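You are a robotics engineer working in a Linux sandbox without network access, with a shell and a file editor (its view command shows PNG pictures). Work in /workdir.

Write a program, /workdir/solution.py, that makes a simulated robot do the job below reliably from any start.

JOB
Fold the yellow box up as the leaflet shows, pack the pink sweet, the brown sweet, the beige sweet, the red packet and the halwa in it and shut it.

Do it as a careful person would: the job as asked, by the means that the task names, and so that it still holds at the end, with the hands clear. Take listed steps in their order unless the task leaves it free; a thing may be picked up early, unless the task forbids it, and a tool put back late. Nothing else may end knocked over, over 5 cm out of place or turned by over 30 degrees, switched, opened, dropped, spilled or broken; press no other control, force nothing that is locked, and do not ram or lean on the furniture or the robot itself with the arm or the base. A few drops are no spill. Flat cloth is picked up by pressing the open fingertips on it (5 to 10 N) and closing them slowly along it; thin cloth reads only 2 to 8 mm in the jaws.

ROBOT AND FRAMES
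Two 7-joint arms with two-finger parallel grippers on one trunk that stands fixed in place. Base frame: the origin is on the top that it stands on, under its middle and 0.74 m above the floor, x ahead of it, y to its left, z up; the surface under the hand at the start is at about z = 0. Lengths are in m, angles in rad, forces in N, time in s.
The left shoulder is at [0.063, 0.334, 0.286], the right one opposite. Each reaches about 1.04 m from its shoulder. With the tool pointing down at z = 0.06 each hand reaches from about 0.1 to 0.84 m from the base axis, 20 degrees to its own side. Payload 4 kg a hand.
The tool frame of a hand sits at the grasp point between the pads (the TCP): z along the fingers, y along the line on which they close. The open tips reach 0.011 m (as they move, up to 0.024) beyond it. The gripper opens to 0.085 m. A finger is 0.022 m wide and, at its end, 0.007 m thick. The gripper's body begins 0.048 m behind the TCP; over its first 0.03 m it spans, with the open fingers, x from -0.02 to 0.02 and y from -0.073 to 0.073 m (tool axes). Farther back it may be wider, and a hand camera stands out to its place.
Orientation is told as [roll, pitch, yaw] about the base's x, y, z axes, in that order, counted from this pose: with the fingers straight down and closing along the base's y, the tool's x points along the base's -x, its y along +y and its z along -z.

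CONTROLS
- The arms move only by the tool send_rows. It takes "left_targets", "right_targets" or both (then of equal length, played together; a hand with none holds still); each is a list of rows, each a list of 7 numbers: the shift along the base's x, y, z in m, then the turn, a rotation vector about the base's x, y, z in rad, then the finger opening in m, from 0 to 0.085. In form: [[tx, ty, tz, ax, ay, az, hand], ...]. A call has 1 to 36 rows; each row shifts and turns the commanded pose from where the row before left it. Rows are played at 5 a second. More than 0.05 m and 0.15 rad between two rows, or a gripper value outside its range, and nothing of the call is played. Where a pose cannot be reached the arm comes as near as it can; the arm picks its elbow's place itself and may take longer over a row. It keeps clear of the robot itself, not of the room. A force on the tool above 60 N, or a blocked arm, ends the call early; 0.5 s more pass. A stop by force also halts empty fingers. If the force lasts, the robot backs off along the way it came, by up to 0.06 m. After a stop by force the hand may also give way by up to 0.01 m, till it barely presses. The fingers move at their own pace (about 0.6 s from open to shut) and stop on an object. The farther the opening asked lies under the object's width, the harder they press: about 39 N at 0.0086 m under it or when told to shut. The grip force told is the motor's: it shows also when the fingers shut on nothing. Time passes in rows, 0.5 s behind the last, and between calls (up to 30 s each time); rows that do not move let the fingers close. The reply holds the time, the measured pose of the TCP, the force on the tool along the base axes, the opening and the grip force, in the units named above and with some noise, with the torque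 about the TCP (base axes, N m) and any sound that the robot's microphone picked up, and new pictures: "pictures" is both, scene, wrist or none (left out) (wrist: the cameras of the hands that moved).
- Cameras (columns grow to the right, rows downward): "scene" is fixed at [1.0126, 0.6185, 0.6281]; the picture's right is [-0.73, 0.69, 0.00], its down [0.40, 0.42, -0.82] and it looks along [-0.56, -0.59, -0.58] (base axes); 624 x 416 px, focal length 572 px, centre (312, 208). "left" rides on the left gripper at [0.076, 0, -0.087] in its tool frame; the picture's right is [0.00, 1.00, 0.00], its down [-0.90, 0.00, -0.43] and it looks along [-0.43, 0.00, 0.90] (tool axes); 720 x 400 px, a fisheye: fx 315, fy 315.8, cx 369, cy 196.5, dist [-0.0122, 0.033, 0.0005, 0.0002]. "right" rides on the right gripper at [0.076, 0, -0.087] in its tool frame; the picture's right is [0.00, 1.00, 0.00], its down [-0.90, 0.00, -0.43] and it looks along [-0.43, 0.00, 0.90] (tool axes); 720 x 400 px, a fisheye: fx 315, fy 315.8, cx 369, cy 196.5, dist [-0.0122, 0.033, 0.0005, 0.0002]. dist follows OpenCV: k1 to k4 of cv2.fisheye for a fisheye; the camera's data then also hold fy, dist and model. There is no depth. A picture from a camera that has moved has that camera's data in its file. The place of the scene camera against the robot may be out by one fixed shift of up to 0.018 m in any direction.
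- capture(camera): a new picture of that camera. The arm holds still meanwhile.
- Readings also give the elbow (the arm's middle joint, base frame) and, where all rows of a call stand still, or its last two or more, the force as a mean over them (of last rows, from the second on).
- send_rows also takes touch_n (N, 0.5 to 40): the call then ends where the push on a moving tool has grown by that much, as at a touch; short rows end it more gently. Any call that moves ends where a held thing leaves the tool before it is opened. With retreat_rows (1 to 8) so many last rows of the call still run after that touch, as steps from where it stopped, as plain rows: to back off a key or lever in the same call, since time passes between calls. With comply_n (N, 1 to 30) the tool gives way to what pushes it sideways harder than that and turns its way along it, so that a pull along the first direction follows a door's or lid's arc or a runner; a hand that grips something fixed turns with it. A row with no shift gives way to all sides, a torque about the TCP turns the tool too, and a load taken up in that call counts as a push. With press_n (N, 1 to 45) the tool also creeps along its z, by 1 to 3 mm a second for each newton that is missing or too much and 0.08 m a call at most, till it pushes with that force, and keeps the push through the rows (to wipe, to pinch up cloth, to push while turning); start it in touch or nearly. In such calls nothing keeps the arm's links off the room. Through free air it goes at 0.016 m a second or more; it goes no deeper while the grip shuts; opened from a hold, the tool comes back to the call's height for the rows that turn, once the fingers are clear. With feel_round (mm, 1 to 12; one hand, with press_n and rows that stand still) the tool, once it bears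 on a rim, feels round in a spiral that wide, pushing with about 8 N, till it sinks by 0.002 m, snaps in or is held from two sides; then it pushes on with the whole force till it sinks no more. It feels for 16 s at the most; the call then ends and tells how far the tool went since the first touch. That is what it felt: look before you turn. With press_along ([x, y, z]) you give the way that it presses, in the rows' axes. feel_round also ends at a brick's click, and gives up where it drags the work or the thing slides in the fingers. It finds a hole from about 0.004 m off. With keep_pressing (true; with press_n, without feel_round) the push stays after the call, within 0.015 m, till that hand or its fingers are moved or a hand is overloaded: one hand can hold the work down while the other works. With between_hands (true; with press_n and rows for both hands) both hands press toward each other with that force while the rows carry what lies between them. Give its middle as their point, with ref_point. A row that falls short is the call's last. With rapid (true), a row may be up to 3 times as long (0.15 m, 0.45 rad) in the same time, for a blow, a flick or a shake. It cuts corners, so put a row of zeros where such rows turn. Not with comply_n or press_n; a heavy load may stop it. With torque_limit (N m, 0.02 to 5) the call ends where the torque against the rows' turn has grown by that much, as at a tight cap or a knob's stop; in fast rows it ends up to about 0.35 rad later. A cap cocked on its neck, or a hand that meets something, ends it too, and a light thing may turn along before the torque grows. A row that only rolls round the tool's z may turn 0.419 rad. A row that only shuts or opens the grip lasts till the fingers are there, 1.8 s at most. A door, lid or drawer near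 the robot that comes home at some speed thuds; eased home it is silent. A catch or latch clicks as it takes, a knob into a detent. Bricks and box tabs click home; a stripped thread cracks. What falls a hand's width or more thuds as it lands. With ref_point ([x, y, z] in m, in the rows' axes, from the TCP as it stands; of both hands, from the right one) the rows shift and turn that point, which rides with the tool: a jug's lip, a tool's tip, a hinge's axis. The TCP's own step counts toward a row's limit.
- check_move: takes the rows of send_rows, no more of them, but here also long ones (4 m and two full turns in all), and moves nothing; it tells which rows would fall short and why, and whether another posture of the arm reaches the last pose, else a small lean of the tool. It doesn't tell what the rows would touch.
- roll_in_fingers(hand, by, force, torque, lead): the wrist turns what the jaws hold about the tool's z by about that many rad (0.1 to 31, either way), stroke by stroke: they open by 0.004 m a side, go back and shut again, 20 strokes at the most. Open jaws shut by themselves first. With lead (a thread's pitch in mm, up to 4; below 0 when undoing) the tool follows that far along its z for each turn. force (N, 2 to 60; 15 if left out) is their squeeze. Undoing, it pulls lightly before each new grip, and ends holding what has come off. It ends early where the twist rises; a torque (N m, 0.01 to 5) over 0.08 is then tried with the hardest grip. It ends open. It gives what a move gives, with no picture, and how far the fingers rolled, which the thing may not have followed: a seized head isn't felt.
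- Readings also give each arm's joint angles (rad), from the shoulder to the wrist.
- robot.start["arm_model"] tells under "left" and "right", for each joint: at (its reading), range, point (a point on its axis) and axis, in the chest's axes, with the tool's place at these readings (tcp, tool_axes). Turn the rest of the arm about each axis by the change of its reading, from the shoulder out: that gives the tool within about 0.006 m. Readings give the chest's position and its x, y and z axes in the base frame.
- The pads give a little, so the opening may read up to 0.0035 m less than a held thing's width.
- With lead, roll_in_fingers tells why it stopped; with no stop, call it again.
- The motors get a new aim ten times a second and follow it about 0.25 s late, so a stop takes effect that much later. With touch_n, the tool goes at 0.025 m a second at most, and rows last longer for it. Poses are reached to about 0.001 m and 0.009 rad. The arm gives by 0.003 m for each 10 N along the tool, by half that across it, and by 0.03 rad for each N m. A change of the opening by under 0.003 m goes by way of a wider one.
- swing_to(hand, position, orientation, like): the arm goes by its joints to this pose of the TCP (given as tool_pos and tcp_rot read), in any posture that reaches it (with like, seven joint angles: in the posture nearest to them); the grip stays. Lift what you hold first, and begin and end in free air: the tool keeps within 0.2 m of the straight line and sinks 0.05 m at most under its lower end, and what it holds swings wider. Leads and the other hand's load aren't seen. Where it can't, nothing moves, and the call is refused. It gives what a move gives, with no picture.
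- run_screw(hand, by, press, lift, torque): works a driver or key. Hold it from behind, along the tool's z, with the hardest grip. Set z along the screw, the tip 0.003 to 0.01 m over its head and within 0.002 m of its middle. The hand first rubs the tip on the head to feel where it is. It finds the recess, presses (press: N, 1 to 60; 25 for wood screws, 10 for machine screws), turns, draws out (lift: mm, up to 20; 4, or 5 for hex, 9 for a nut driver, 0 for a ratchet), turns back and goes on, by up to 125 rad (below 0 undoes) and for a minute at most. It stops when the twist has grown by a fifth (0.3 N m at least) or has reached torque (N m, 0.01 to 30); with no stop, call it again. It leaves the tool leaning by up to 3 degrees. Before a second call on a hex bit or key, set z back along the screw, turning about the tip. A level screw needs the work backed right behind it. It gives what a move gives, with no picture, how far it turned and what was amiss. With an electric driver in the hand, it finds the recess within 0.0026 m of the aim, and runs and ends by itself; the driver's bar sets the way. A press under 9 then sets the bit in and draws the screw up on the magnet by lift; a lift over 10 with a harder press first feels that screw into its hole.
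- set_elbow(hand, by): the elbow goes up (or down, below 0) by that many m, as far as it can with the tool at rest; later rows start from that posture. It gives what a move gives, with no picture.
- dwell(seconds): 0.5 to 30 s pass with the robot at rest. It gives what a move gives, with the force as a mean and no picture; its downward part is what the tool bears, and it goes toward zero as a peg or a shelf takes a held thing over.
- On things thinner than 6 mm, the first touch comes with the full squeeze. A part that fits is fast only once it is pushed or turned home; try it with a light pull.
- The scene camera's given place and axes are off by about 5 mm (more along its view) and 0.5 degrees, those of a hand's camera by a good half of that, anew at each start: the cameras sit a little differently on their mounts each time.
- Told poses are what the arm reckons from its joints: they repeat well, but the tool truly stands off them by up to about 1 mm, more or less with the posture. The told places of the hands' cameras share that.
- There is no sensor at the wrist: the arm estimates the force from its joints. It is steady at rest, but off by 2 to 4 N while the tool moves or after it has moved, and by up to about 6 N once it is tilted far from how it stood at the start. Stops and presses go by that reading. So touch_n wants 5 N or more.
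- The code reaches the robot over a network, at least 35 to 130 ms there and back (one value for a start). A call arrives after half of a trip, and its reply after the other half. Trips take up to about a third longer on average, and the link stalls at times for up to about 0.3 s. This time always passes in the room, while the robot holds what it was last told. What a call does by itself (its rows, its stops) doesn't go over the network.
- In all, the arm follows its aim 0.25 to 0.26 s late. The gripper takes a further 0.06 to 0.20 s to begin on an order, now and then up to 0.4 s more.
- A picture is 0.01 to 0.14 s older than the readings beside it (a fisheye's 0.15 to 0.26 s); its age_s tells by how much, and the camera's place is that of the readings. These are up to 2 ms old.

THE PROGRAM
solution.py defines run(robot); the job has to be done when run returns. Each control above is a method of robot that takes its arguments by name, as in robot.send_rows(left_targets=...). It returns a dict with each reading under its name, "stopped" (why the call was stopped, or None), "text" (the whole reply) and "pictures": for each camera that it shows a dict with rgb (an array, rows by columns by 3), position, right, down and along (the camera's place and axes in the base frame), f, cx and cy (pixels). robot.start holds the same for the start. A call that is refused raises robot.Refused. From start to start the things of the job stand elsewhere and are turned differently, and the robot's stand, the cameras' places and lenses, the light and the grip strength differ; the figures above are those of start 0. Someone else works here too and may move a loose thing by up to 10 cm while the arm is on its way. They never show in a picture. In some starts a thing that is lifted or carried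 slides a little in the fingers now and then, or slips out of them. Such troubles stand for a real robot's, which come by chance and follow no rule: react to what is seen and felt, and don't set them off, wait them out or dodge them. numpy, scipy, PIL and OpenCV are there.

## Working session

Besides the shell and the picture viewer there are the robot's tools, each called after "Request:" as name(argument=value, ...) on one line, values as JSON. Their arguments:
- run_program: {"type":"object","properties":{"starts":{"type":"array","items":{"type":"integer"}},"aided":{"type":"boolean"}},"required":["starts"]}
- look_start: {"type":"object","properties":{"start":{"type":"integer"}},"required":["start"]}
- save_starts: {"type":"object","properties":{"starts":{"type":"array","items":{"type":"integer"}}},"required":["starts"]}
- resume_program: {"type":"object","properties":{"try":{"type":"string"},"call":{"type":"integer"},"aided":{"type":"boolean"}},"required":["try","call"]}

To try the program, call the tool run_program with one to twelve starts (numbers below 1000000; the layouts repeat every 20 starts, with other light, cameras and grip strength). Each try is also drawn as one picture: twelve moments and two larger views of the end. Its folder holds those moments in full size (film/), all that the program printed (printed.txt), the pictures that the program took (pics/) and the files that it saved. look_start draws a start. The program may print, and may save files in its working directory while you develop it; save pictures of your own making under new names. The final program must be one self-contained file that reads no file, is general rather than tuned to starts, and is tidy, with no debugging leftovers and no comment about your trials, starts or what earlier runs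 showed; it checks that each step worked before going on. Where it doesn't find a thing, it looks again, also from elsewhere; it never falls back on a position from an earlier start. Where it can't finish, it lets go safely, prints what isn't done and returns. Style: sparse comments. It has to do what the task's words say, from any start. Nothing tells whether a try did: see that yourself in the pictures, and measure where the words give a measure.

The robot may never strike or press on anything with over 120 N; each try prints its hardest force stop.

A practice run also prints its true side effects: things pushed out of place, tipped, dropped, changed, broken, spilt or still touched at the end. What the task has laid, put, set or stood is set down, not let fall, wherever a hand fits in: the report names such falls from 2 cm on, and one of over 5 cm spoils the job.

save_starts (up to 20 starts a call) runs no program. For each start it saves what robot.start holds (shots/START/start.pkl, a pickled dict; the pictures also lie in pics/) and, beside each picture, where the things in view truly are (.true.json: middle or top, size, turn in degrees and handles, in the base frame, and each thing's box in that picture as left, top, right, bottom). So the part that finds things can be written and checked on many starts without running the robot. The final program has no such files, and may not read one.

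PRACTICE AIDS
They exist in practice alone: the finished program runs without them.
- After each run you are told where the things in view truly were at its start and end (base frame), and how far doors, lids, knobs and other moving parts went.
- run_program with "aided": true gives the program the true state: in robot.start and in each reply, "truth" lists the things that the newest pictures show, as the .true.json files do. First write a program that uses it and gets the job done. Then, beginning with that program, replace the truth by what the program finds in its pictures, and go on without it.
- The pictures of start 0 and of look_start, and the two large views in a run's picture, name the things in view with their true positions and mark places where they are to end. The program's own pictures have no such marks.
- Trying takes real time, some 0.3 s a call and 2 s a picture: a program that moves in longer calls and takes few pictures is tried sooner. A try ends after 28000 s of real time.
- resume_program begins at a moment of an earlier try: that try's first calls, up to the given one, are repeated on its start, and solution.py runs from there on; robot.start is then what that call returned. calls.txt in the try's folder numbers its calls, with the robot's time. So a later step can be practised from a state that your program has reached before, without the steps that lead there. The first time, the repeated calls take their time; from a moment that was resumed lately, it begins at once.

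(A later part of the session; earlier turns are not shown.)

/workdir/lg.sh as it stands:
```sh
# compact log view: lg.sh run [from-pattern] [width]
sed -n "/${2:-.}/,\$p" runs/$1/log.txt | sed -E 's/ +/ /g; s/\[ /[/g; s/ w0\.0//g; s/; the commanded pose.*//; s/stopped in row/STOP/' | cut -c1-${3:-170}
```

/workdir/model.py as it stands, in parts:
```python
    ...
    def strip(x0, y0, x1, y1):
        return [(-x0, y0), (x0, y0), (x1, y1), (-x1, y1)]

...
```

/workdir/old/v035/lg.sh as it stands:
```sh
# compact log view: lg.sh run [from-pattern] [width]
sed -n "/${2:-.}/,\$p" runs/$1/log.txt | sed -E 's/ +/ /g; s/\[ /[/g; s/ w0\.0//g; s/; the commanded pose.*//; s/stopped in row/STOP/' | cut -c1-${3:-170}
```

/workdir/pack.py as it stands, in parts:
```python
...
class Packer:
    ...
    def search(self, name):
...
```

```bash
cd /workdir && sh lg.sh 043_start44 'span 0.012' 200 | tail -120
```

```text
# spot pink sweet span 0.012 0.87/0.73 at 633 -83 4 err -2.1 -0.5 1 true (633 -85 13 y-90 t0)
# spot brown sweet span 0.012 0.94/0.74 at 582 -80 4 err -1.3 0.5 -1 true (581 -81 13 y-90 t0)
# spot beige sweet span 0.012 0.85/0.74 at 524 -78 4 err -2.6 1.5 -1 true (523 -81 12 y-90 t0)
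# spot red packet span 0.012 0.96/0.76 at 618 -9 4 err 0.8 1.2 -1 true (617 -10 13 y0 t0)
# spot halwa span 0.012 0.79/0.21 at 540 -4 4 err -1.4 -1.1 2 true (539 -6 14 y-157 t0)
 693.0 hold_front l[1 86 47] e14 F[-2 4 21] 
 694.2 lean_back r[1 -139 35] e2 F[0 -2 0] 
 697.9 lean_back r[4 -78 62] e8 F[1 -5 9] 
 699.3 lean_back r[4 -79 56] e18 F[3 -6 22] 
# firm (577 -44 1 t0) wt=84 iw=96 bw=66 lid=90 flap=63 fbe=115 fw=97 nbe=108
 701.5 lean_back l[4 136 71] e2 F[-2 0 0] 
 705.2 inspect l[-6 129 170] e2 F[-1 1 -2] 
 follow None 0.73
 follow 0.12 0.82
# LOOK79 (577 -42 1) err (0.9 -36.0 0.4) bw=108/63 lid=49/93 fbe=85/112 fw=98/159 nbe=84/105 nw=95/161
 711.2 bend_flap l[1 40 107] e1 F[0 -1 -1] w52.0 
 714.0 bend_flap l[0 18 94] e3 F[-2 4 1] w34.3 
 715.2 shut l[0 15 89] e4 F[-3 5 4] w28.8 
# bent (576 -39 1 t0) bw=52 lid=104 flap=131 fs=92 fbe=99 fw=167 ns=92 nbe=93 nw=169
 717.2 shut l[2 15 72] e5 F[-3 6 8] w29.3 
# tucked (576 -38 1 t0) bw=54 lid=106 fbe=102 fw=170 nbe=97 nw=172
 719.6 shut l[1 25 75] e4 F[-1 3 7] w35.2 
 720.7 shut l[1 26 74] e10 F[-4 5 14] w36.0 
 722.6 shut l[4 22 73] e26 F[-14 27 34] w32.9 
# shut (579 -43 0 t0) bw=58 lid=108 flap=115 fbe=111 fw=172 nbe=110
 729.0 shut l[-3 96 131] e2 F[2 -1 2] w13.2 r[3 -215 26] e1 F[-1 0 0] 
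 736.0 inspect l[-14 96 169] e2 F[-1 -1 -2] w10.0 
 follow None 0.23
 follow 0.12 0.19
# LOOK80 LOST (563 88 1) err (14.9 -166.0 0.4) bw=45/52 lid=47/66 flap=60/127 fw=98/139 nw=95/139
 741.9 inspect l[32 -5 199] e2 F[-2 0 -2] w9.6 
 follow None 0.22
 follow 0.12 0.27
# LOOK81 LOST (593 110 2) err (-15.1 -188.0 -0.6) bw=45/50 lid=47/60 flap=60/126 fw=98/139 nw=95/139
 747.8 inspect l[-50 -75 250] e2 F[-2 -1 -1] w8.9 
 follow None 0.05
 follow 0.12 0.21
# LOOK82 LOST (543 95 1) err (34.9 -173.0 0.4) bw=45/31 lid=47/50 flap=60/126 fw=98/139 nw=95/139
 follow 0.12 0.24
 follow 0.25 0.51
# LOOK83 LOST (543 95 1) err (34.9 -173.0 0.4) bw=45/31 lid=47/50 flap=60/126 fw=98/139 nw=95/139
FAILED the box cannot be made out
 769.3 withdraw l[2 -62 250] e0 F[0 0 0] w23.6 
 770.4 withdraw l[2 -62 250] e0 F[0 0 0] w23.6 
 772.4 withdraw r[32 -353 201] e1 F[0 0 0] 
real 1991.6294960975647
```

View /workdir/runs/043_start44/film.png

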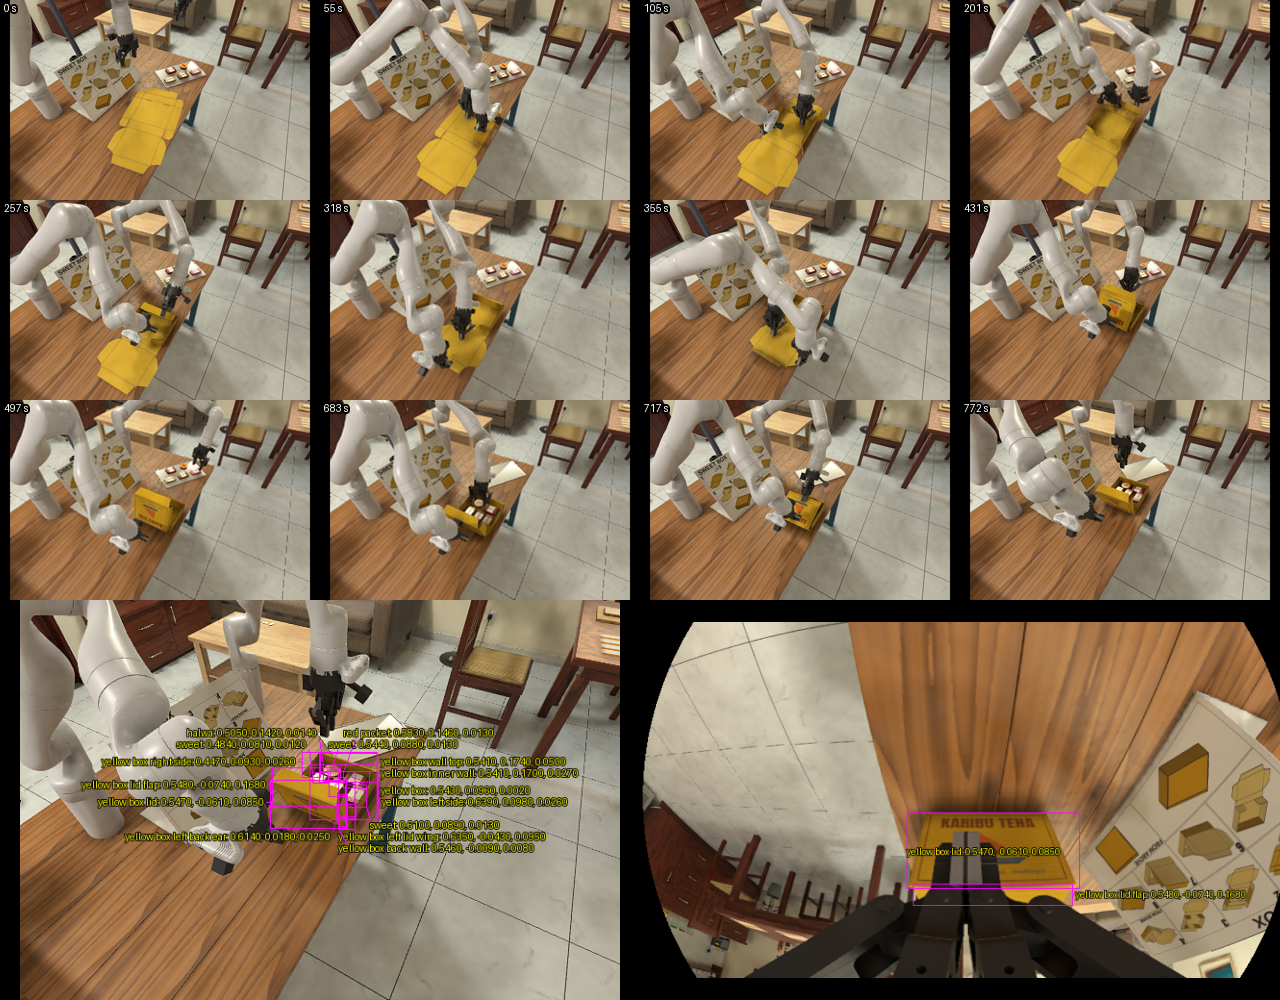

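```bash
cd /workdir && sh lg.sh 043_start44 . 220 | grep -n -E '^# (LOOK|firm|square|back|over|pinched|lifted)|lean_back|hold_front|turn_flap|bend_flap|lever' | tail -70; echo; for s in 52 58 61 62 63 65 66 68 69 73 77; do echo == $s; sh lg.sh 043_start$s 'span 0.012' 200 | grep -E 'lean_back r|firm|LOOK|hold_front' | head -7; done
```

```text
3:# LOOK1 (536 -65 10) err (0.6 2.5 0.8) 
6:# LOOK2 (536 -65 10) err (0.9 -2.4 0.5) 
11:# LOOK3 (578 -144 1) err (-0.1 -1.8 -0.6) 
22:# over (577 -144 0 t0) fs=158 ffe=-68 fbe=-68
26:# LOOK5 (577 -144 0) err (0.4 -1.9 -0.1) fs=91/91 ffe=-32/-34 fbe=-36/-68
34:# over (579 -144 1 t0) ns=155 nfe=-60 nbe=-60
38:# LOOK6 (579 -144 1) err (0.3 -1.1 -0.0) ns=91/90 nfe=-31/-30 nbe=-32/-60
47:# LOOK7 (578 -143 1) err (-0.6 -1.8 -0.1) fs=84/84 fbe=84/83 ns=86/85 nbe=84/82
58:# LOOK8 (578 -143 1) err (1.0 -0.4 -0.0) fs=84/83 ffe=83/84 ns=84/84 nfe=83/83
63:# LOOK9 (578 -143 1) err (1.6 0.9 -0.1) fs=94/92 ns=91/91
72:# over (577 -143 1 t0) wt=5 iw=78
77:# LOOK10 (577 -143 1) err (3.5 1.7 -0.0) iw=44/44
81:# over (577 -143 1 t0) wt=9 iw=146
85:# LOOK11 (577 -143 1) err (2.0 0.0 -0.1) wt=0/9 iw=86/85
91:# over (577 -143 1 t0) fw=91 fs=86 ffe=97 nfe=96
95:# LOOK12 (577 -143 1) err (1.6 1.2 -0.4) fw=51/51 iw=86/85
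129:# LOOK13 (577 -144 1) err (-0.0 0.5 -0.3) 
135:# LOOK14 (575 -51 0) err (0.9 -0.2 -0.3) 
140:# LOOK15 (576 -52 0) err (-1.1 -2.0 -0.2) 
147:# over (576 -53 0 t0) flap=104
151:# LOOK16 (576 -53 0) err (-1.2 -1.1 -0.2) flap=61/59
159:# over (577 -54 -1 t0) fw=166
163:# LOOK17 (577 -54 -1) err (-0.0 -0.8 0.2) fw=100/98
171:# over (576 -54 0 t0) nw=162
176:# LOOK18 (576 -54 0) err (-0.1 -0.3 -0.5) nw=96/96
177: 408.1 hold_front l[0 84 48] e22 F[-5 6 36] 
179:# pinched (575 -53 0 t0) nw=96
181:# lifted (575 -53 0 t0) lid=52
183: 424.4 lever_back r[0 -139 136] e3 F[0 0 0] 
184: 426.5 lever_back r[0 -143 8] e2 F[1 -4 2] 
185: 431.4 lever_back r[1 -112 47] e5 F[-2 -7 6] 
186:# back 68 (576 -54 0 t0) bw=61 lid=62 fbe=91 nbe=91
187: 433.7 lever_back r[0 -81 62] e3 F[0 -2 2] 
188:# back up (576 -54 0 t0) bw=80 lid=60 fbe=89 nbe=89
189: 440.3 lever_back r[-2 -177 27] e3 F[-1 0 0] 
192:# LOOK19 (576 -54 0) err (0.4 -1.3 -0.3) bw=43/42 lid=48/49
193: 451.0 hold_front l[1 83 49] e16 F[-2 3 26] 
194: 453.0 lean_back r[-1 -137 38] e3 F[0 0 -1] 
195: 456.6 lean_back r[-1 -75 57] e3 F[0 -1 1] 
196: 458.0 lean_back r[-1 -74 56] e17 F[-1 0 21] 
197:# firm (576 -54 0 t0) bw=85 lid=71
198: 460.2 lean_back l[2 135 68] e2 F[-1 0 1] 
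201:# LOOK20 (576 -54 0) err (0.6 -0.2 -0.2) bw=86/85 lid=70/71
202: 467.1 bend_flap l[1 54 112] e2 F[0 1 0] w51.6 
203: 469.4 bend_flap l[1 52 92] e2 F[0 3 0] w34.3 
204:# square (576 -55 0 t4) lid=78 flap=77 nw=94
205: 473.9 turn_flap_in l[2 141 169] e2 F[-2 -1 0] 
206: 476.9 turn_flap_in r[0 -178 28] e3 F[2 0 0] 
209:# LOOK21 (577 -45 0) err (0.7 -1.3 -0.3) bw=49/48 lid=50/50
235:# LOOK28 (577 -45 0) err (0.7 1.1 -0.3) 
261:# LOOK36 (577 -45 0) err (1.3 -1.6 -0.4) 
288:# LOOK44 (577 -45 0) err (1.4 -0.3 0.2) 
318:# LOOK53 LOST (576 -46 0) err (1.7 -0.3 -0.3) bw=49/15 nbe=84/78
351:# LOOK61 LOST (576 -46 0) err (1.7 -0.3 -0.3) bw=49/17
380:# LOOK69 (576 -46 0) err (1.9 -0.2 -0.1) bw=49/18
398:# LOOK74 (576 -46 0) err (0.5 0.3 -0.0) bw=49/19
408:# LOOK77 (576 -46 0) err (1.7 -0.4 0.0) bw=49/19
414: 693.0 hold_front l[1 86 47] e14 F[-2 4 21] 
415: 694.2 lean_back r[1 -139 35] e2 F[0 -2 0] 
416: 697.9 lean_back r[4 -78 62] e8 F[1 -5 9] 
417: 699.3 lean_back r[4 -79 56] e18 F[3 -6 22] 
418:# firm (577 -44 1 t0) wt=84 iw=96 bw=66 lid=90 flap=63 fbe=115 fw=97 nbe=108
419: 701.5 lean_back l[4 136 71] e2 F[-2 0 0] 
423:# LOOK79 (577 -42 1) err (0.9 -36.0 0.4) bw=108/63 lid=49/93 fbe=85/112 fw=98/159 nbe=84/105 nw=95/161
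424: 711.2 bend_flap l[1 40 107] e1 F[0 -1 -1] w52.0 
425: 714.0 bend_flap l[0 18 94] e3 F[-2 4 1] w34.3 
438:# LOOK80 LOST (563 88 1) err (14.9 -166.0 0.4) bw=45/52 lid=47/66 flap=60/127 fw=98/139 nw=95/139
442:# LOOK81 LOST (593 110 2) err (-15.1 -188.0 -0.6) bw=45/50 lid=47/60 flap=60/126 fw=98/139 nw=95/139
446:# LOOK82 LOST (543 95 1) err (34.9 -173.0 0.4) bw=45/31 lid=47/50 flap=60/126 fw=98/139 nw=95/139
449:# LOOK83 LOST (543 95 1) err (34.9 -173.0 0.4) bw=45/31 lid=47/50 flap=60/126 fw=98/139 nw=95/139

== 52
 623.6 hold_front l[-1 89 47] e14 F[4 4 16] 
 624.9 lean_back r[-1 -134 35] e1 F[-1 0 2] 
 628.4 lean_back r[-1 -74 55] e1 F[0 -3 4] 
 629.8 lean_back r[-1 -73 54] e15 F[-2 -5 27] 
# firm (573 -51 3 t0) bw=90 lid=66 flap=47
# LOOK57 (573 -50 3) err (-0.9 -0.9 -0.2) bw=93/90 lid=64/66 flap=55/47 fbe=81/90 nbe=81/90
# LOOK58 (573 -49 3) err (-0.7 -0.5 -0.2) bw=88/88 lid=92/93 flap=88/87 fbe=81/89 nbe=81/89
== 58
 585.1 hold_front l[-3 87 47] e14 F[1 4 18] 
 586.3 lean_back r[-1 -134 37] e2 F[0 -1 -1] 
 589.8 lean_back r[-3 -73 57] e3 F[0 -3 0] 
 591.2 lean_back r[-3 -72 55] e16 F[0 -2 20] 
# firm (580 -41 0 t0) wt=86 iw=93 bw=89 lid=67 flap=57
# LOOK51 (580 -41 0) err (-1.2 0.0 0.2) bw=89/88 lid=67/67 nbe=83/90
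# LOOK52 (580 -40 0) err (-1.2 -0.3 0.3) bw=89/87 lid=93/93 flap=88/86 nbe=83/89
== 61
 663.5 hold_front l[-1 85 48] e15 F[-3 4 23] 
 664.6 lean_back r[-1 -136 37] e1 F[0 -1 0] 
 668.2 lean_back r[-2 -75 57] e2 F[1 -4 0] 
 669.5 lean_back r[-1 -74 55] e16 F[2 -1 19] 
# firm (576 -44 1 t0) bw=89 lid=67 flap=56
# LOOK64 (576 -43 1) err (-1.7 -1.0 -0.8) bw=89/89 lid=67/67 nbe=83/90
# LOOK65 (575 -43 1) err (-0.4 -0.0 -0.7) bw=88/87 lid=92/93 flap=88/86 nbe=83/89
== 62
 653.0 hold_front l[-3 86 47] e14 F[0 4 22] 
 654.2 lean_back r[-1 -135 37] e1 F[3 -2 -1] 
 657.8 lean_back r[-2 -74 57] e2 F[3 -4 1] 
 659.1 lean_back r[-2 -72 55] e16 F[3 -1 19] 
# firm (578 -45 1 t0) wt=87 bw=90 lid=65 flap=55 ffe=91
# LOOK60 (578 -45 1) err (0.9 0.7 -0.3) bw=91/90 lid=64/65
# LOOK61 (578 -45 1) err (0.7 0.9 -0.2) bw=88/88 lid=91/94 flap=88/86
== 63
 596.4 hold_front l[-1 85 47] e15 F[1 0 16] 
 597.7 lean_back r[2 -133 38] e4 F[-1 -1 0] 
 601.3 lean_back r[0 -73 58] e4 F[-1 -2 1] 
 602.6 lean_back r[0 -72 55] e16 F[-1 -1 20] 
# firm (577 -38 0 t0) bw=89 lid=67 flap=58
# LOOK52 (577 -38 0) err (-0.5 0.7 0.6) bw=89/89 lid=67/67
# LOOK53 (577 -36 0) err (-0.5 0.9 0.3) bw=88/87 lid=95/93 flap=88/87
== 65
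 613.7 hold_front l[-2 84 48] e15 F[1 2 20] 
 615.0 lean_back r[0 -137 39] e3 F[0 0 0] 
 618.7 lean_back r[-1 -74 58] e4 F[1 -2 2] 
 620.3 lean_back r[-1 -75 55] e17 F[0 -3 21] 
# firm (577 -41 0 t0) lid=72 flap=59
# LOOK50 (577 -41 0) err (0.5 0.4 0.0) bw=86/85 lid=71/72
# LOOK51 (577 -42 0) err (0.5 0.4 -0.2) bw=88/87 lid=107/93 flap=59/86
== 66
 598.2 hold_front l[-2 85 48] e14 F[-2 2 18] 
 600.1 lean_back r[-1 -137 37] e2 F[0 -2 0] 
 603.7 lean_back r[-1 -75 57] e3 F[1 -4 2] 
 605.0 lean_back r[-1 -75 55] e16 F[0 -4 20] 
# firm (576 -36 0 t0) wt=86 iw=93 lid=70 flap=57
# LOOK50 (576 -36 0) err (-0.0 -0.9 0.1) bw=86/86 lid=70/70 nbe=82/89
# LOOK51 (576 -35 0) err (-0.6 -1.7 -0.1) bw=88/87 lid=128/93 flap=1/86 nbe=82/89
== 68
 630.0 hold_front l[1 85 48] e15 F[-1 2 23] 
 631.4 lean_back r[0 -137 38] e2 F[0 -1 -2] 
 635.0 lean_back r[-1 -76 58] e3 F[1 -2 1] 
 636.4 lean_back r[-1 -76 54] e15 F[0 -1 17] 
# firm (576 -36 0 t0) bw=88 lid=68 flap=58
# LOOK55 (576 -35 0) err (0.8 0.2 0.3) bw=88/88 lid=68/68
# LOOK56 (576 -34 0) err (0.4 0.7 0.0) bw=87/87 lid=105/93 flap=60/86
== 69
 637.8 hold_front l[-1 83 49] e16 F[0 -2 20] 
 639.2 lean_back r[1 -138 36] e0 F[0 0 0] 
 642.8 lean_back r[0 -76 56] e1 F[1 -1 1] 
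 644.2 lean_back r[0 -76 55] e16 F[-1 -1 22] 
# firm (579 -43 0 t0) lid=72 flap=57
# LOOK62 (579 -43 0) err (-0.2 -0.4 0.2) bw=85/85 lid=71/72
# LOOK63 (579 -44 0) err (-1.3 0.5 0.2) bw=87/87 lid=92/93 flap=88/86
== 73
 598.0 hold_front l[-1 85 48] e15 F[0 1 21] 
 599.2 lean_back r[1 -134 38] e3 F[-1 -1 -2] 
 602.8 lean_back r[1 -72 58] e4 F[0 -1 0] 
 604.2 lean_back r[0 -70 56] e17 F[0 0 20] 
# firm (574 -49 1 t0) bw=90 lid=65 flap=57
# LOOK54 (574 -49 1) err (0.0 2.6 -0.3) bw=91/90 lid=64/65 fbe=84/90 nbe=83/90
# LOOK55 (574 -47 1) err (0.8 1.2 -0.2) bw=87/87 lid=92/93 flap=88/86 nbe=83/89
== 77
 603.2 hold_front l[-1 82 50] e17 F[-3 3 23] 
 604.3 lean_back r[1 -139 37] e1 F[0 -1 -3] 
 607.9 lean_back r[0 -78 57] e2 F[0 -2 2] 
 609.3 lean_back r[-1 -77 54] e15 F[0 -2 19] 
# firm (578 -37 -1 t0) bw=88 lid=67 flap=58
# LOOK52 (578 -37 -1) err (-0.8 -2.5 0.3) bw=89/88 lid=66/67
# LOOK53 (577 -37 -1) err (0.0 -1.0 0.3) bw=88/88 lid=92/94 flap=88/86
```

```bash
cd /workdir && sh lg.sh 043_start44 . 200 | sed -n 286,412p; ls runs/043_start44 runs/043_start44/pics | head -40
```

```text
 follow None 0.83
 follow 0.12 0.83
# LOOK44 (577 -45 0) err (1.4 -0.3 0.2) 
# spot beige sweet span 0.025 0.67/0.64 at 524 -69 64 err -9.0 0.5 -1 true (523 -78 66 y-90 t1)
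 shift 11.0
 565.8 put_in l[-54 -43 73] e2 F[-1 0 -1] w40.0 
 568.2 put_in l[-55 -44 40] e29 F[0 1 1] w40.0 r[-1 -187 28] e3 F[0 0 0] STOP 9 (left hand): the force on the tool changed by as much as was asked
 569.9 let_go l[-54 -44 100] e1 F[-1 1 0] w45.6 
 571.2 travel l[-53 -32 101] e1 F[-2 1 0] w52.8 
# spot beige sweet span 0.12 0.74/0.94 at 577 -79 4 err -15.5 54.9 2 true (522 -94 33 y-91 t41)
# spot beige sweet span 0.006 0.42/0.64 at 524 -78 3 NOTEXT err -16.0 1.2 -88 true (522 -94 33 y-91 t41)
 575.1 travel l[-96 347 269] e1 F[0 1 0] w85.2 
# spot beige sweet span 0.25 0.61/0.50 at 473 383 4 NOTEXT err -476.1 -57.3 74 true (522 -94 33 y-91 t41)
 577.6 travel l[-125 527 269] e1 F[0 0 1] w85.2 
# spot beige sweet span 0.25 0.68/0.61 at 475 391 4 NOTEXT err -484.1 -55.5 72 true (522 -94 33 y-91 t41)
 581.1 travel l[-26 166 269] e0 F[-1 1 -1] w85.2 
# spot beige sweet span 0.25 0.76/0.93 at 578 -81 4 err -14.0 55.8 2 true (522 -94 33 y-91 t41)
 583.5 travel l[-26 26 270] e1 F[0 1 1] w85.2 
# spot beige sweet span 0.25 0.89/0.66 at 522 -98 4 err 4.0 0.1 -2 true (522 -94 33 y-91 t41)
 586.0 travel l[-54 -51 101] e2 F[-2 2 2] w46.8 
# spot beige sweet span 0.12 0.75/0.95 at 579 -80 4 err -15.0 56.7 0 true (522 -94 33 y-91 t41)
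# spot beige sweet span 0.006 0.71/0.61 at 523 -105 4 err 11.0 1.2 0 true (522 -94 33 y-91 t41)
 587.5 travel l[-53 -51 51] e2 F[0 1 2] w46.8 
# spot beige sweet span 0.04 0.64/0.62 at 522 -97 4 err 2.0 0.0 -2 true (522 -95 32 y-91 t40)
# spot beige sweet span 0.006 0.64/0.62 at 522 -97 4 err 2.0 0.0 -2 true (522 -95 32 y-91 t40)
 588.9 reach_down l[-53 -52 36] e2 F[-1 2 3] w46.8 
 590.5 reach_down l[-52 -52 19] e6 F[-1 2 8] w47.3 
 591.8 grip l[-51 -52 19] e7 F[-1 2 9] w40.8 
 grip beige sweet 0.0408 7.0
 593.1 put_in l[-52 -31 72] e1 F[1 0 0] w40.8 
 follow None 0.64
 follow 0.12 0.64
# LOOK53 LOST (576 -46 0) err (1.7 -0.3 -0.3) bw=49/15 nbe=84/78
# spot beige sweet span 0.025 0.70/0.71 at 526 -63 64 err -7.0 1.1 2 true (524 -70 66 y-93 t0)
 shift 17.0
 594.5 put_in l[-52 -48 73] e2 F[-3 2 -1] w40.8 
 598.0 put_in l[-52 -48 19] e9 F[-1 -1 2] w40.8 r[0 -186 28] e0 F[0 0 1] STOP 13 (left hand): the force on the tool changed by as much as was asked
 599.6 let_go l[-52 -48 100] e1 F[-1 -1 0] w46.4 
 600.4 travel l[-53 -33 99] e1 F[-2 0 0] w46.4 
# spot beige sweet span 0.12 0.85/0.78 at 524 -85 4 err -2.6 0.4 0 true (524 -88 12 y-93 t0)
 601.8 travel l[-52 -39 50] e0 F[1 0 1] w46.4 
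# spot beige sweet span 0.04 0.78/0.80 at 524 -85 4 err -2.6 0.4 0 true (524 -88 12 y-93 t0)
# spot beige sweet span 0.006 0.78/0.80 at 524 -85 4 err -2.6 0.4 0 true (524 -88 12 y-93 t0)
 603.2 reach_down l[-52 -40 34] e0 F[0 2 0] w46.4 
 605.1 reach_down l[-52 -40 19] e7 F[-1 0 0] w46.4 r[0 -186 28] e0 F[0 0 1] STOP 5 (left hand): the force on the tool changed by as much as was asked
 606.7 let_go l[-52 -39 99] e2 F[0 1 -1] w46.4 
 607.6 travel l[-53 -38 99] e2 F[-2 1 0] w46.4 
# spot beige sweet span 0.12 0.85/0.77 at 525 -85 4 err -2.7 1.3 0 true (524 -88 12 y-93 t0)
 609.0 travel l[-50 -25 50] e1 F[0 0 0] w46.4 
# spot beige sweet span 0.04 0.79/0.77 at 525 -85 4 err -2.7 1.3 0 true (524 -88 12 y-93 t0)
# spot beige sweet span 0.006 0.79/0.77 at 525 -85 4 err -2.7 1.3 0 true (524 -88 12 y-93 t0)
 610.3 reach_down l[-51 -25 33] e1 F[-2 1 -1] w46.4 
 612.2 reach_down l[-51 -25 19] e7 F[-2 0 0] w46.4 r[0 -186 28] e0 F[0 0 1] STOP 5 (left hand): the force on the tool changed by as much as was asked
 614.6 let_go l[-51 -25 99] e1 F[-2 0 0] w46.4 
 616.2 travel l[-51 -39 100] e0 F[0 -1 1] w46.4 
# spot beige sweet span 0.12 0.86/0.78 at 525 -85 4 err -2.7 1.3 0 true (524 -88 12 y-93 t0)
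 617.6 travel l[-51 -53 49] e0 F[-1 -3 1] w46.4 
# spot beige sweet span 0.04 0.84/0.81 at 525 -84 4 err -3.7 1.3 0 true (524 -88 12 y-93 t0)
 618.8 reach_down l[-51 -52 34] e1 F[-1 1 0] w46.4 
 620.4 reach_down l[-51 -52 12] e0 F[0 2 -1] w46.4 
 621.6 grip l[-51 -52 12] e1 F[-1 1 0] w40.0 
 grip beige sweet 0.04 4.6
 623.6 put_in l[-52 -46 71] e1 F[0 0 0] w40.0 
 follow None 0.58
 follow 0.12 0.58
# LOOK61 LOST (576 -46 0) err (1.7 -0.3 -0.3) bw=49/17
# spot beige sweet span 0.025 0.79/0.70 at 526 -79 64 err -2.0 1.5 1 true (524 -81 71 y-90 t0)
 shift 1.0
 625.0 put_in l[-52 -46 71] e1 F[0 0 0] w40.0 
 628.2 put_in l[-52 -46 12] e1 F[-1 0 3] w40.0 
 629.9 let_go l[-53 -45 99] e1 F[-2 0 -1] w45.6 
 631.2 travel l[-52 -32 98] e1 F[-1 2 0] w46.8 
# spot beige sweet span 0.12 0.87/0.77 at 524 -79 4 err -1.6 1.5 -1 true (523 -81 12 y-90 t0)
 636.0 travel l[-116 343 100] e1 F[-2 0 0] w84.8 
# spot red packet span 0.12 0.62/0.68 at 464 294 4 NOTEXT err -0.7 4.4 -3 true (460 296 14 y-126 t0)
# spot red packet span 0.006 0.62/0.68 at 464 294 4 NOTEXT err -0.7 4.4 -3 true (460 296 14 y-126 t0)
 637.7 travel l[-115 343 50] e1 F[-1 -1 1] w84.8 
# spot red packet span 0.04 0.48/0.52 at 463 294 4 NOTEXT err -0.1 3.6 -3 true (460 296 14 y-126 t0)
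# spot red packet span 0.006 0.48/0.52 at 463 294 4 NOTEXT err -0.1 3.6 -3 true (460 296 14 y-126 t0)
 642.2 travel l[-94 346 269] e2 F[1 1 2] w84.8 
# spot red packet span 0.25 0.94/0.74 at 461 297 4 err -1.4 0.2 1 true (460 296 14 y-126 t0)
 647.5 travel l[-114 342 100] e1 F[-1 0 -1] w84.8 
# spot red packet span 0.12 0.61/0.66 at 463 294 4 NOTEXT err -0.1 3.6 -3 true (460 296 14 y-126 t0)
# spot red packet span 0.006 0.61/0.66 at 463 294 4 NOTEXT err -0.1 3.6 -3 true (460 296 14 y-126 t0)
 649.4 travel l[-113 343 50] e2 F[-3 -1 0] w84.8 
# spot red packet span 0.04 0.48/0.53 at 464 294 4 NOTEXT err -0.7 4.4 -3 true (460 296 14 y-126 t0)
# spot red packet span 0.006 0.48/0.53 at 464 294 4 NOTEXT err -0.7 4.4 -3 true (460 296 14 y-126 t0)
 650.7 reach_down l[-114 343 34] e1 F[-2 -1 0] w84.8 
 652.4 reach_down l[-114 343 12] e1 F[-1 -1 2] w84.8 
 653.6 grip l[-113 343 13] e1 F[-2 -1 1] w66.0 
 grip red packet 0.066 3.4
 658.1 put_in l[40 38 72] e1 F[0 1 0] w66.0 
 follow None 0.82
 follow 0.12 0.82
# LOOK69 (576 -46 0) err (1.9 -0.2 -0.1) bw=49/18
# spot red packet span 0.025 0.64/0.70 at 619 -5 64 NOTEXT err 2.8 4.5 7 true (616 -10 72 y0 t1)
 shift 5.0
 659.4 put_in l[40 38 73] e1 F[-1 1 0] w66.0 
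 662.6 put_in l[41 38 13] e2 F[-2 1 4] w66.0 
 664.2 let_go l[40 39 101] e1 F[-2 0 1] w71.6 
 665.6 travel l[40 38 99] e1 F[0 -1 2] w72.7 
# spot red packet span 0.12 0.93/0.79 at 618 -9 4 err 0.8 1.2 -1 true (617 -10 13 y0 t0)
 669.2 travel l[-56 424 101] e2 F[0 1 0] w72.7 
# spot halwa span 0.12 0.75/-0.11 at 519 377 4 err 0.0 -0.0 1 true (519 377 15 y144 t0)
 670.6 travel l[-56 424 51] e1 F[-2 1 1] w72.7 
# spot halwa span 0.04 0.72/-0.08 at 518 377 4 err 0.8 0.6 1 true (519 377 15 y144 t0)
 671.7 reach_down l[-57 424 35] e2 F[-2 0 0] w72.7 
 673.4 reach_down l[-57 424 13] e1 F[-1 1 1] w72.7 
 674.6 grip l[-57 424 13] e2 F[-2 0 -1] w51.6 
 grip halwa 0.0516 4.8
 678.2 put_in l[-38 39 72] e1 F[0 0 -1] w51.6 
 follow None 0.86
# LOOK74 (576 -46 0) err (0.5 0.3 -0.0) bw=49/19
# spot halwa span 0.025 0.40/0.27 at 537 -9 64 err 2.3 2.4 -3 true (538 -6 76 y-156 t0)
 shift 0
 679.5 put_in l[-37 39 73] e2 F[0 0 -1] w51.6 
 682.7 put_in l[-38 40 12] e2 F[-1 0 1] w51.6 
 685.1 let_go l[-38 39 100] e1 F[-1 1 1] w56.9 
 686.5 travel l[-37 39 99] e1 F[-1 0 0] w58.0 
# spot halwa span 0.12 0.81/0.12 at 540 -4 4 err -1.4 -1.1 2 true (539 -6 14 y-157 t0)
 689.2 travel l[1 16 151] e2 F[-1 0 2] w85.2 
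 follow None 0.86
# LOOK77 (576 -46 0) err (1.7 -0.4 0.0) bw=49/19
# spot pink sweet span 0.012 0.87/0.73 at 633 -83 4 err -2.1 -0.5 1 true (633 -85 13 y-90 t0)
# spot brown sweet span 0.012 0.94/0.74 at 582 -80 4 err -1.3 0.5 -1 true (581 -81 13 y-90 t0)
# spot beige sweet span 0.012 0.85/0.74 at 524 -78 4 err -2.6 1.5 -1 true (523 -81 12 y-90 t0)
# spot red packet span 0.012 0.96/0.76 at 618 -9 4 err 0.8 1.2 -1 true (617 -10 13 y0 t0)
runs/043_start44:
calls.txt
film
film.png
log.txt
obs001.pkl
obs002.pkl
obs003.pkl
obs004.pkl
obs005.pkl
obs006.pkl
obs007.pkl
obs008.pkl
obs009.pkl
obs010.pkl
obs011.pkl
obs012.pkl
obs013.pkl
obs014.pkl
obs015.pkl
obs016.pkl
obs017.pkl
obs018.pkl
obs019.pkl
obs020.pkl
obs021.pkl
obs022.pkl
obs023.pkl
obs024.pkl
obs025.pkl
obs026.pkl
obs027.pkl
obs028.pkl
obs029.pkl
obs030.pkl
obs031.pkl
obs032.pkl
obs033.pkl
obs034.pkl
obs035.pkl
```

```bash
cd /workdir && cat t_held.py; for d in runs/04[0-3]_* runs/039_*; do grep -A1 -H 'span 0.025' $d/log.txt | grep -v '^--' | sed -E 's/runs\///; s/\/log.txt[:-]//' | paste - - | sed -E 's/ +/ /g; s/# spot//; s/span 0.025//; s/\t.*shift/ shift/' ; done | awk '{print}' > v/held.txt; wc -l v/held.txt; python3 - <<'E'
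import re
for l in open('/workdir/v/held.txt'):
    m=re.search(r'true \((\S+) (\S+) (\S+) y(\S+) t(\S+)\) shift (\S+)',l)
    if not m: continue
    z=float(m[3]); t=float(m[5]); s=float(m[6])
    if z<70 or t>4 or abs(s)>5.5: print(l.strip())
E
```

```text
import sys,glob,pickle
def log(*a): pass
def spotted(*a): pass
exec(open('core.py').read()+open('model.py').read()+open('sight.py').read()+open('things.py').read())
for f in sorted(sum([glob.glob(f'runs/{p}/obs*.pkl') for p in sys.argv[1:]],[])):
    o=pickle.load(open(f,'rb'))
    if o['kind']!='item' or o['span']!=0.025: continue
    s=Sight(o['pictures'][0],o['mount']); n=o['name']; t=o['items'][n]; k=ITEMS[n]; c=o['centre']; cam=s.camera()[0]
    _,top,yaw=match(s,k,c+Z*k.height,0.025,0.003,rad(range(0,180,12)))
    out=[]
    for dz in (3,0,-3,-6,-9):
        z=c[2]+dz/1000
        p=cam+(top-cam)*(z+k.height-cam[2])/(top-cam)[2]
        fit,tp,_=match(s,k,p,0.005,0.001,yaw+rad(range(-9,10,2)))
        out.append('%.3f(%+.0f)'%(fit,(tp[1]-t['centre'][1])*1000))
    print(f[5:-4],n[:5],'dz %+.0f t%d'%((t['centre'][2]-k.height/2-c[2])*1000,t['tilt']),*out)
126 v/held.txt
040_start43 brown sweet  0.85/0.67 at 578 -69 64 err -6.5 1.3 0 true (577 -75 67 y-91 t1) shift 8.0
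041_start50 pink sweet  0.77/0.55 at 633 -78 64 err 398.2 -242.1 -64 true (374 310 14 y-25 t0) shift -0.0
041_start51 pink sweet  0.75/0.54 at 633 -58 64 err 442.8 -420.0 -76 true (296 451 14 y-13 t0) shift 10.0
041_start51 pink sweet  0.84/0.57 at 634 -68 64 err 446.0 -429.5 -76 true (296 451 14 y-13 t0) shift -0.0
043_start44 pink sweet  0.74/0.57 at 632 -75 64 err -4.5 1.4 0 true (631 -79 71 y-91 t0) shift 6.0
043_start44 beige sweet  0.67/0.64 at 524 -69 64 err -9.0 0.5 -1 true (523 -78 66 y-90 t1) shift 11.0
043_start44 beige sweet  0.70/0.71 at 526 -63 64 err -7.0 1.1 2 true (524 -70 66 y-93 t0) shift 17.0
043_start61 brown sweet  0.87/0.67 at 575 -71 64 err -3.1 0.8 -1 true (574 -74 72 y-90 t1) shift 6.0
043_start61 red packet  0.75/0.69 at 612 3 64 err -0.2 -9.4 -3 true (612 -6 67 y-180 t2) shift 10.0
043_start61 red packet  0.79/0.72 at 613 -1 64 err -0.3 -4.4 -2 true (613 -5 72 y-179 t0) shift 6.0
043_start63 brown sweet  0.85/0.64 at 578 -65 64 err -0.6 2.3 0 true (576 -66 73 y-89 t1) shift 6.0
043_start68 beige sweet  0.78/0.67 at 522 -64 64 err 0.6 -0.2 1 true (522 -65 73 y90 t0) shift 6.0
043_start68 red packet  0.61/0.70 at 620 6 64 NOTEXT err 5.2 6.6 89 true (615 -1 74 y0 t0) shift 6.0
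043_start69 brown sweet  0.74/0.57 at 578 -78 64 err -5.1 -0.3 -2 true (578 -73 76 y91 t8) shift 0.0
```

```bash
cd /workdir && python3 t_held.py '040_start43' '043_start44' '043_start61' '043_start63' '043_start68' '043_start69' '041_start51' 2>&1 | cut -c1-150
```

```text
040_start43/obs026 pink  dz -1 t0 0.722(+5) 0.763(+1) 0.790(-2) 0.804(-5) 0.806(-8)
040_start43/obs031 brown dz -6 t1 0.811(+9) 0.846(+6) 0.870(+4) 0.885(+1) 0.890(-2)
040_start43/obs039 brown dz +1 t0 0.868(+4) 0.889(+0) 0.899(-3) 0.897(-7) 0.886(-10)
040_start43/obs044 beige dz +1 t0 0.736(+3) 0.765(-0) 0.784(-3) 0.793(-6) 0.793(-9)
040_start43/obs051 red p dz +1 t0 0.751(+5) 0.766(+1) 0.769(-2) 0.763(-5) 0.746(-8)
040_start43/obs056 halwa dz +1 t0 0.597(+2) 0.653(-1) 0.681(-4) 0.683(-8) 0.662(-12)
041_start51/obs027 pink  dz -60 t0 0.679(-505) 0.746(-509) 0.796(-513) 0.834(-517) 0.851(-520)
041_start51/obs031 pink  dz -60 t0 0.807(-514) 0.837(-519) 0.850(-523) 0.846(-526) 0.829(-530)
041_start51/obs036 brown dz -1 t0 0.887(+2) 0.898(-2) 0.896(-5) 0.884(-9) 0.861(-13)
041_start51/obs041 beige dz +1 t0 0.770(+1) 0.795(-3) 0.808(-6) 0.812(-10) 0.805(-12)
041_start51/obs046 red p dz +2 t0 0.637(+3) 0.633(-1) 0.626(-5) 0.618(-9) 0.609(-14)
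041_start51/obs051 halwa dz -1 t0 0.672(+1) 0.722(-3) 0.732(-6) 0.712(-10) 0.671(-14)
043_start44/obs029 pink  dz -3 t0 0.684(+8) 0.739(+4) 0.775(+1) 0.794(-3) 0.797(-7)
043_start44/obs037 brown dz +1 t0 0.882(+3) 0.888(-1) 0.882(-5) 0.868(-9) 0.846(-13)
043_start44/obs045 beige dz -7 t1 0.637(+12) 0.674(+9) 0.704(+5) 0.729(+1) 0.743(-2)
043_start44/obs054 beige dz -7 t0 0.648(+11) 0.696(+7) 0.743(+4) 0.780(+1) 0.803(-3)
043_start44/obs062 beige dz -2 t0 0.757(+5) 0.793(+2) 0.813(-1) 0.816(-5) 0.805(-8)
043_start44/obs070 red p dz -2 t1 0.650(+8) 0.637(+5) 0.613(+1) 0.582(-2) 0.549(-6)
043_start44/obs075 halwa dz +2 t0 0.355(+1) 0.397(-3) 0.430(-8) 0.464(-12) 0.496(-16)
043_start61/obs028 pink  dz -1 t1 0.748(+6) 0.809(+2) 0.850(-2) 0.868(-6) 0.869(-10)
043_start61/obs039 brown dz -2 t1 0.835(+7) 0.868(+3) 0.892(-0) 0.904(-4) 0.904(-7)
043_start61/obs044 beige dz -1 t0 0.733(+6) 0.779(+3) 0.818(-1) 0.839(-5) 0.846(-9)
043_start61/obs051 red p dz -6 t2 0.677(+13) 0.745(+9) 0.799(+6) 0.836(+3) 0.855(+0)
043_start61/obs055 red p dz -2 t0 0.746(+8) 0.787(+4) 0.809(+1) 0.814(-3) 0.809(-6)
043_start61/obs060 halwa dz +2 t0 0.651(+3) 0.693(-1) 0.698(-5) 0.673(-9) 0.627(-12)
043_start63/obs026 pink  dz -0 t0 0.736(+6) 0.780(+2) 0.802(-1) 0.811(-6) 0.803(-9)
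043_start63/obs031 brown dz -0 t1 0.837(+4) 0.853(+1) 0.855(-3) 0.845(-6) 0.826(-10)
043_start63/obs036 beige dz +3 t0 0.772(+2) 0.794(-2) 0.806(-6) 0.801(-10) 0.786(-13)
043_start63/obs043 red p dz +3 t0 0.622(+3) 0.604(-1) 0.580(-5) 0.558(-10) 0.542(-14)
043_start63/obs048 halwa dz +2 t1 0.680(+2) 0.699(-2) 0.680(-5) 0.638(-10) 0.588(-14)
043_start68/obs028 pink  dz +0 t0 0.739(+5) 0.793(+1) 0.825(-3) 0.832(-7) 0.823(-12)
043_start68/obs033 brown dz -1 t0 0.830(+5) 0.858(+2) 0.871(-2) 0.870(-6) 0.857(-9)
043_start68/obs041 beige dz +0 t0 0.737(+4) 0.779(+1) 0.807(-3) 0.819(-7) 0.811(-11)
043_start68/obs046 red p dz +0 t0 0.619(+10) 0.614(+7) 0.601(+4) 0.583(+1) 0.566(-3)
043_start68/obs051 halwa dz -0 t0 0.671(+5) 0.735(+1) 0.752(-3) 0.727(-7) 0.678(-12)
043_start69/obs027 pink  dz +1 t0 0.789(+3) 0.831(-1) 0.851(-6) 0.853(-10) 0.837(-14)
043_start69/obs043 brown dz +3 t8 0.693(-1) 0.743(-5) 0.787(-9) 0.822(-13) 0.846(-17)
043_start69/obs048 beige dz +2 t0 0.782(+1) 0.820(-2) 0.833(-6) 0.828(-10) 0.811(-13)
043_start69/obs053 red p dz +1 t0 0.805(+4) 0.810(+0) 0.797(-4) 0.773(-9) 0.746(-14)
043_start69/obs058 halwa dz +1 t0 0.619(+2) 0.628(-2) 0.602(-5) 0.555(-9) 0.498(-12)
```

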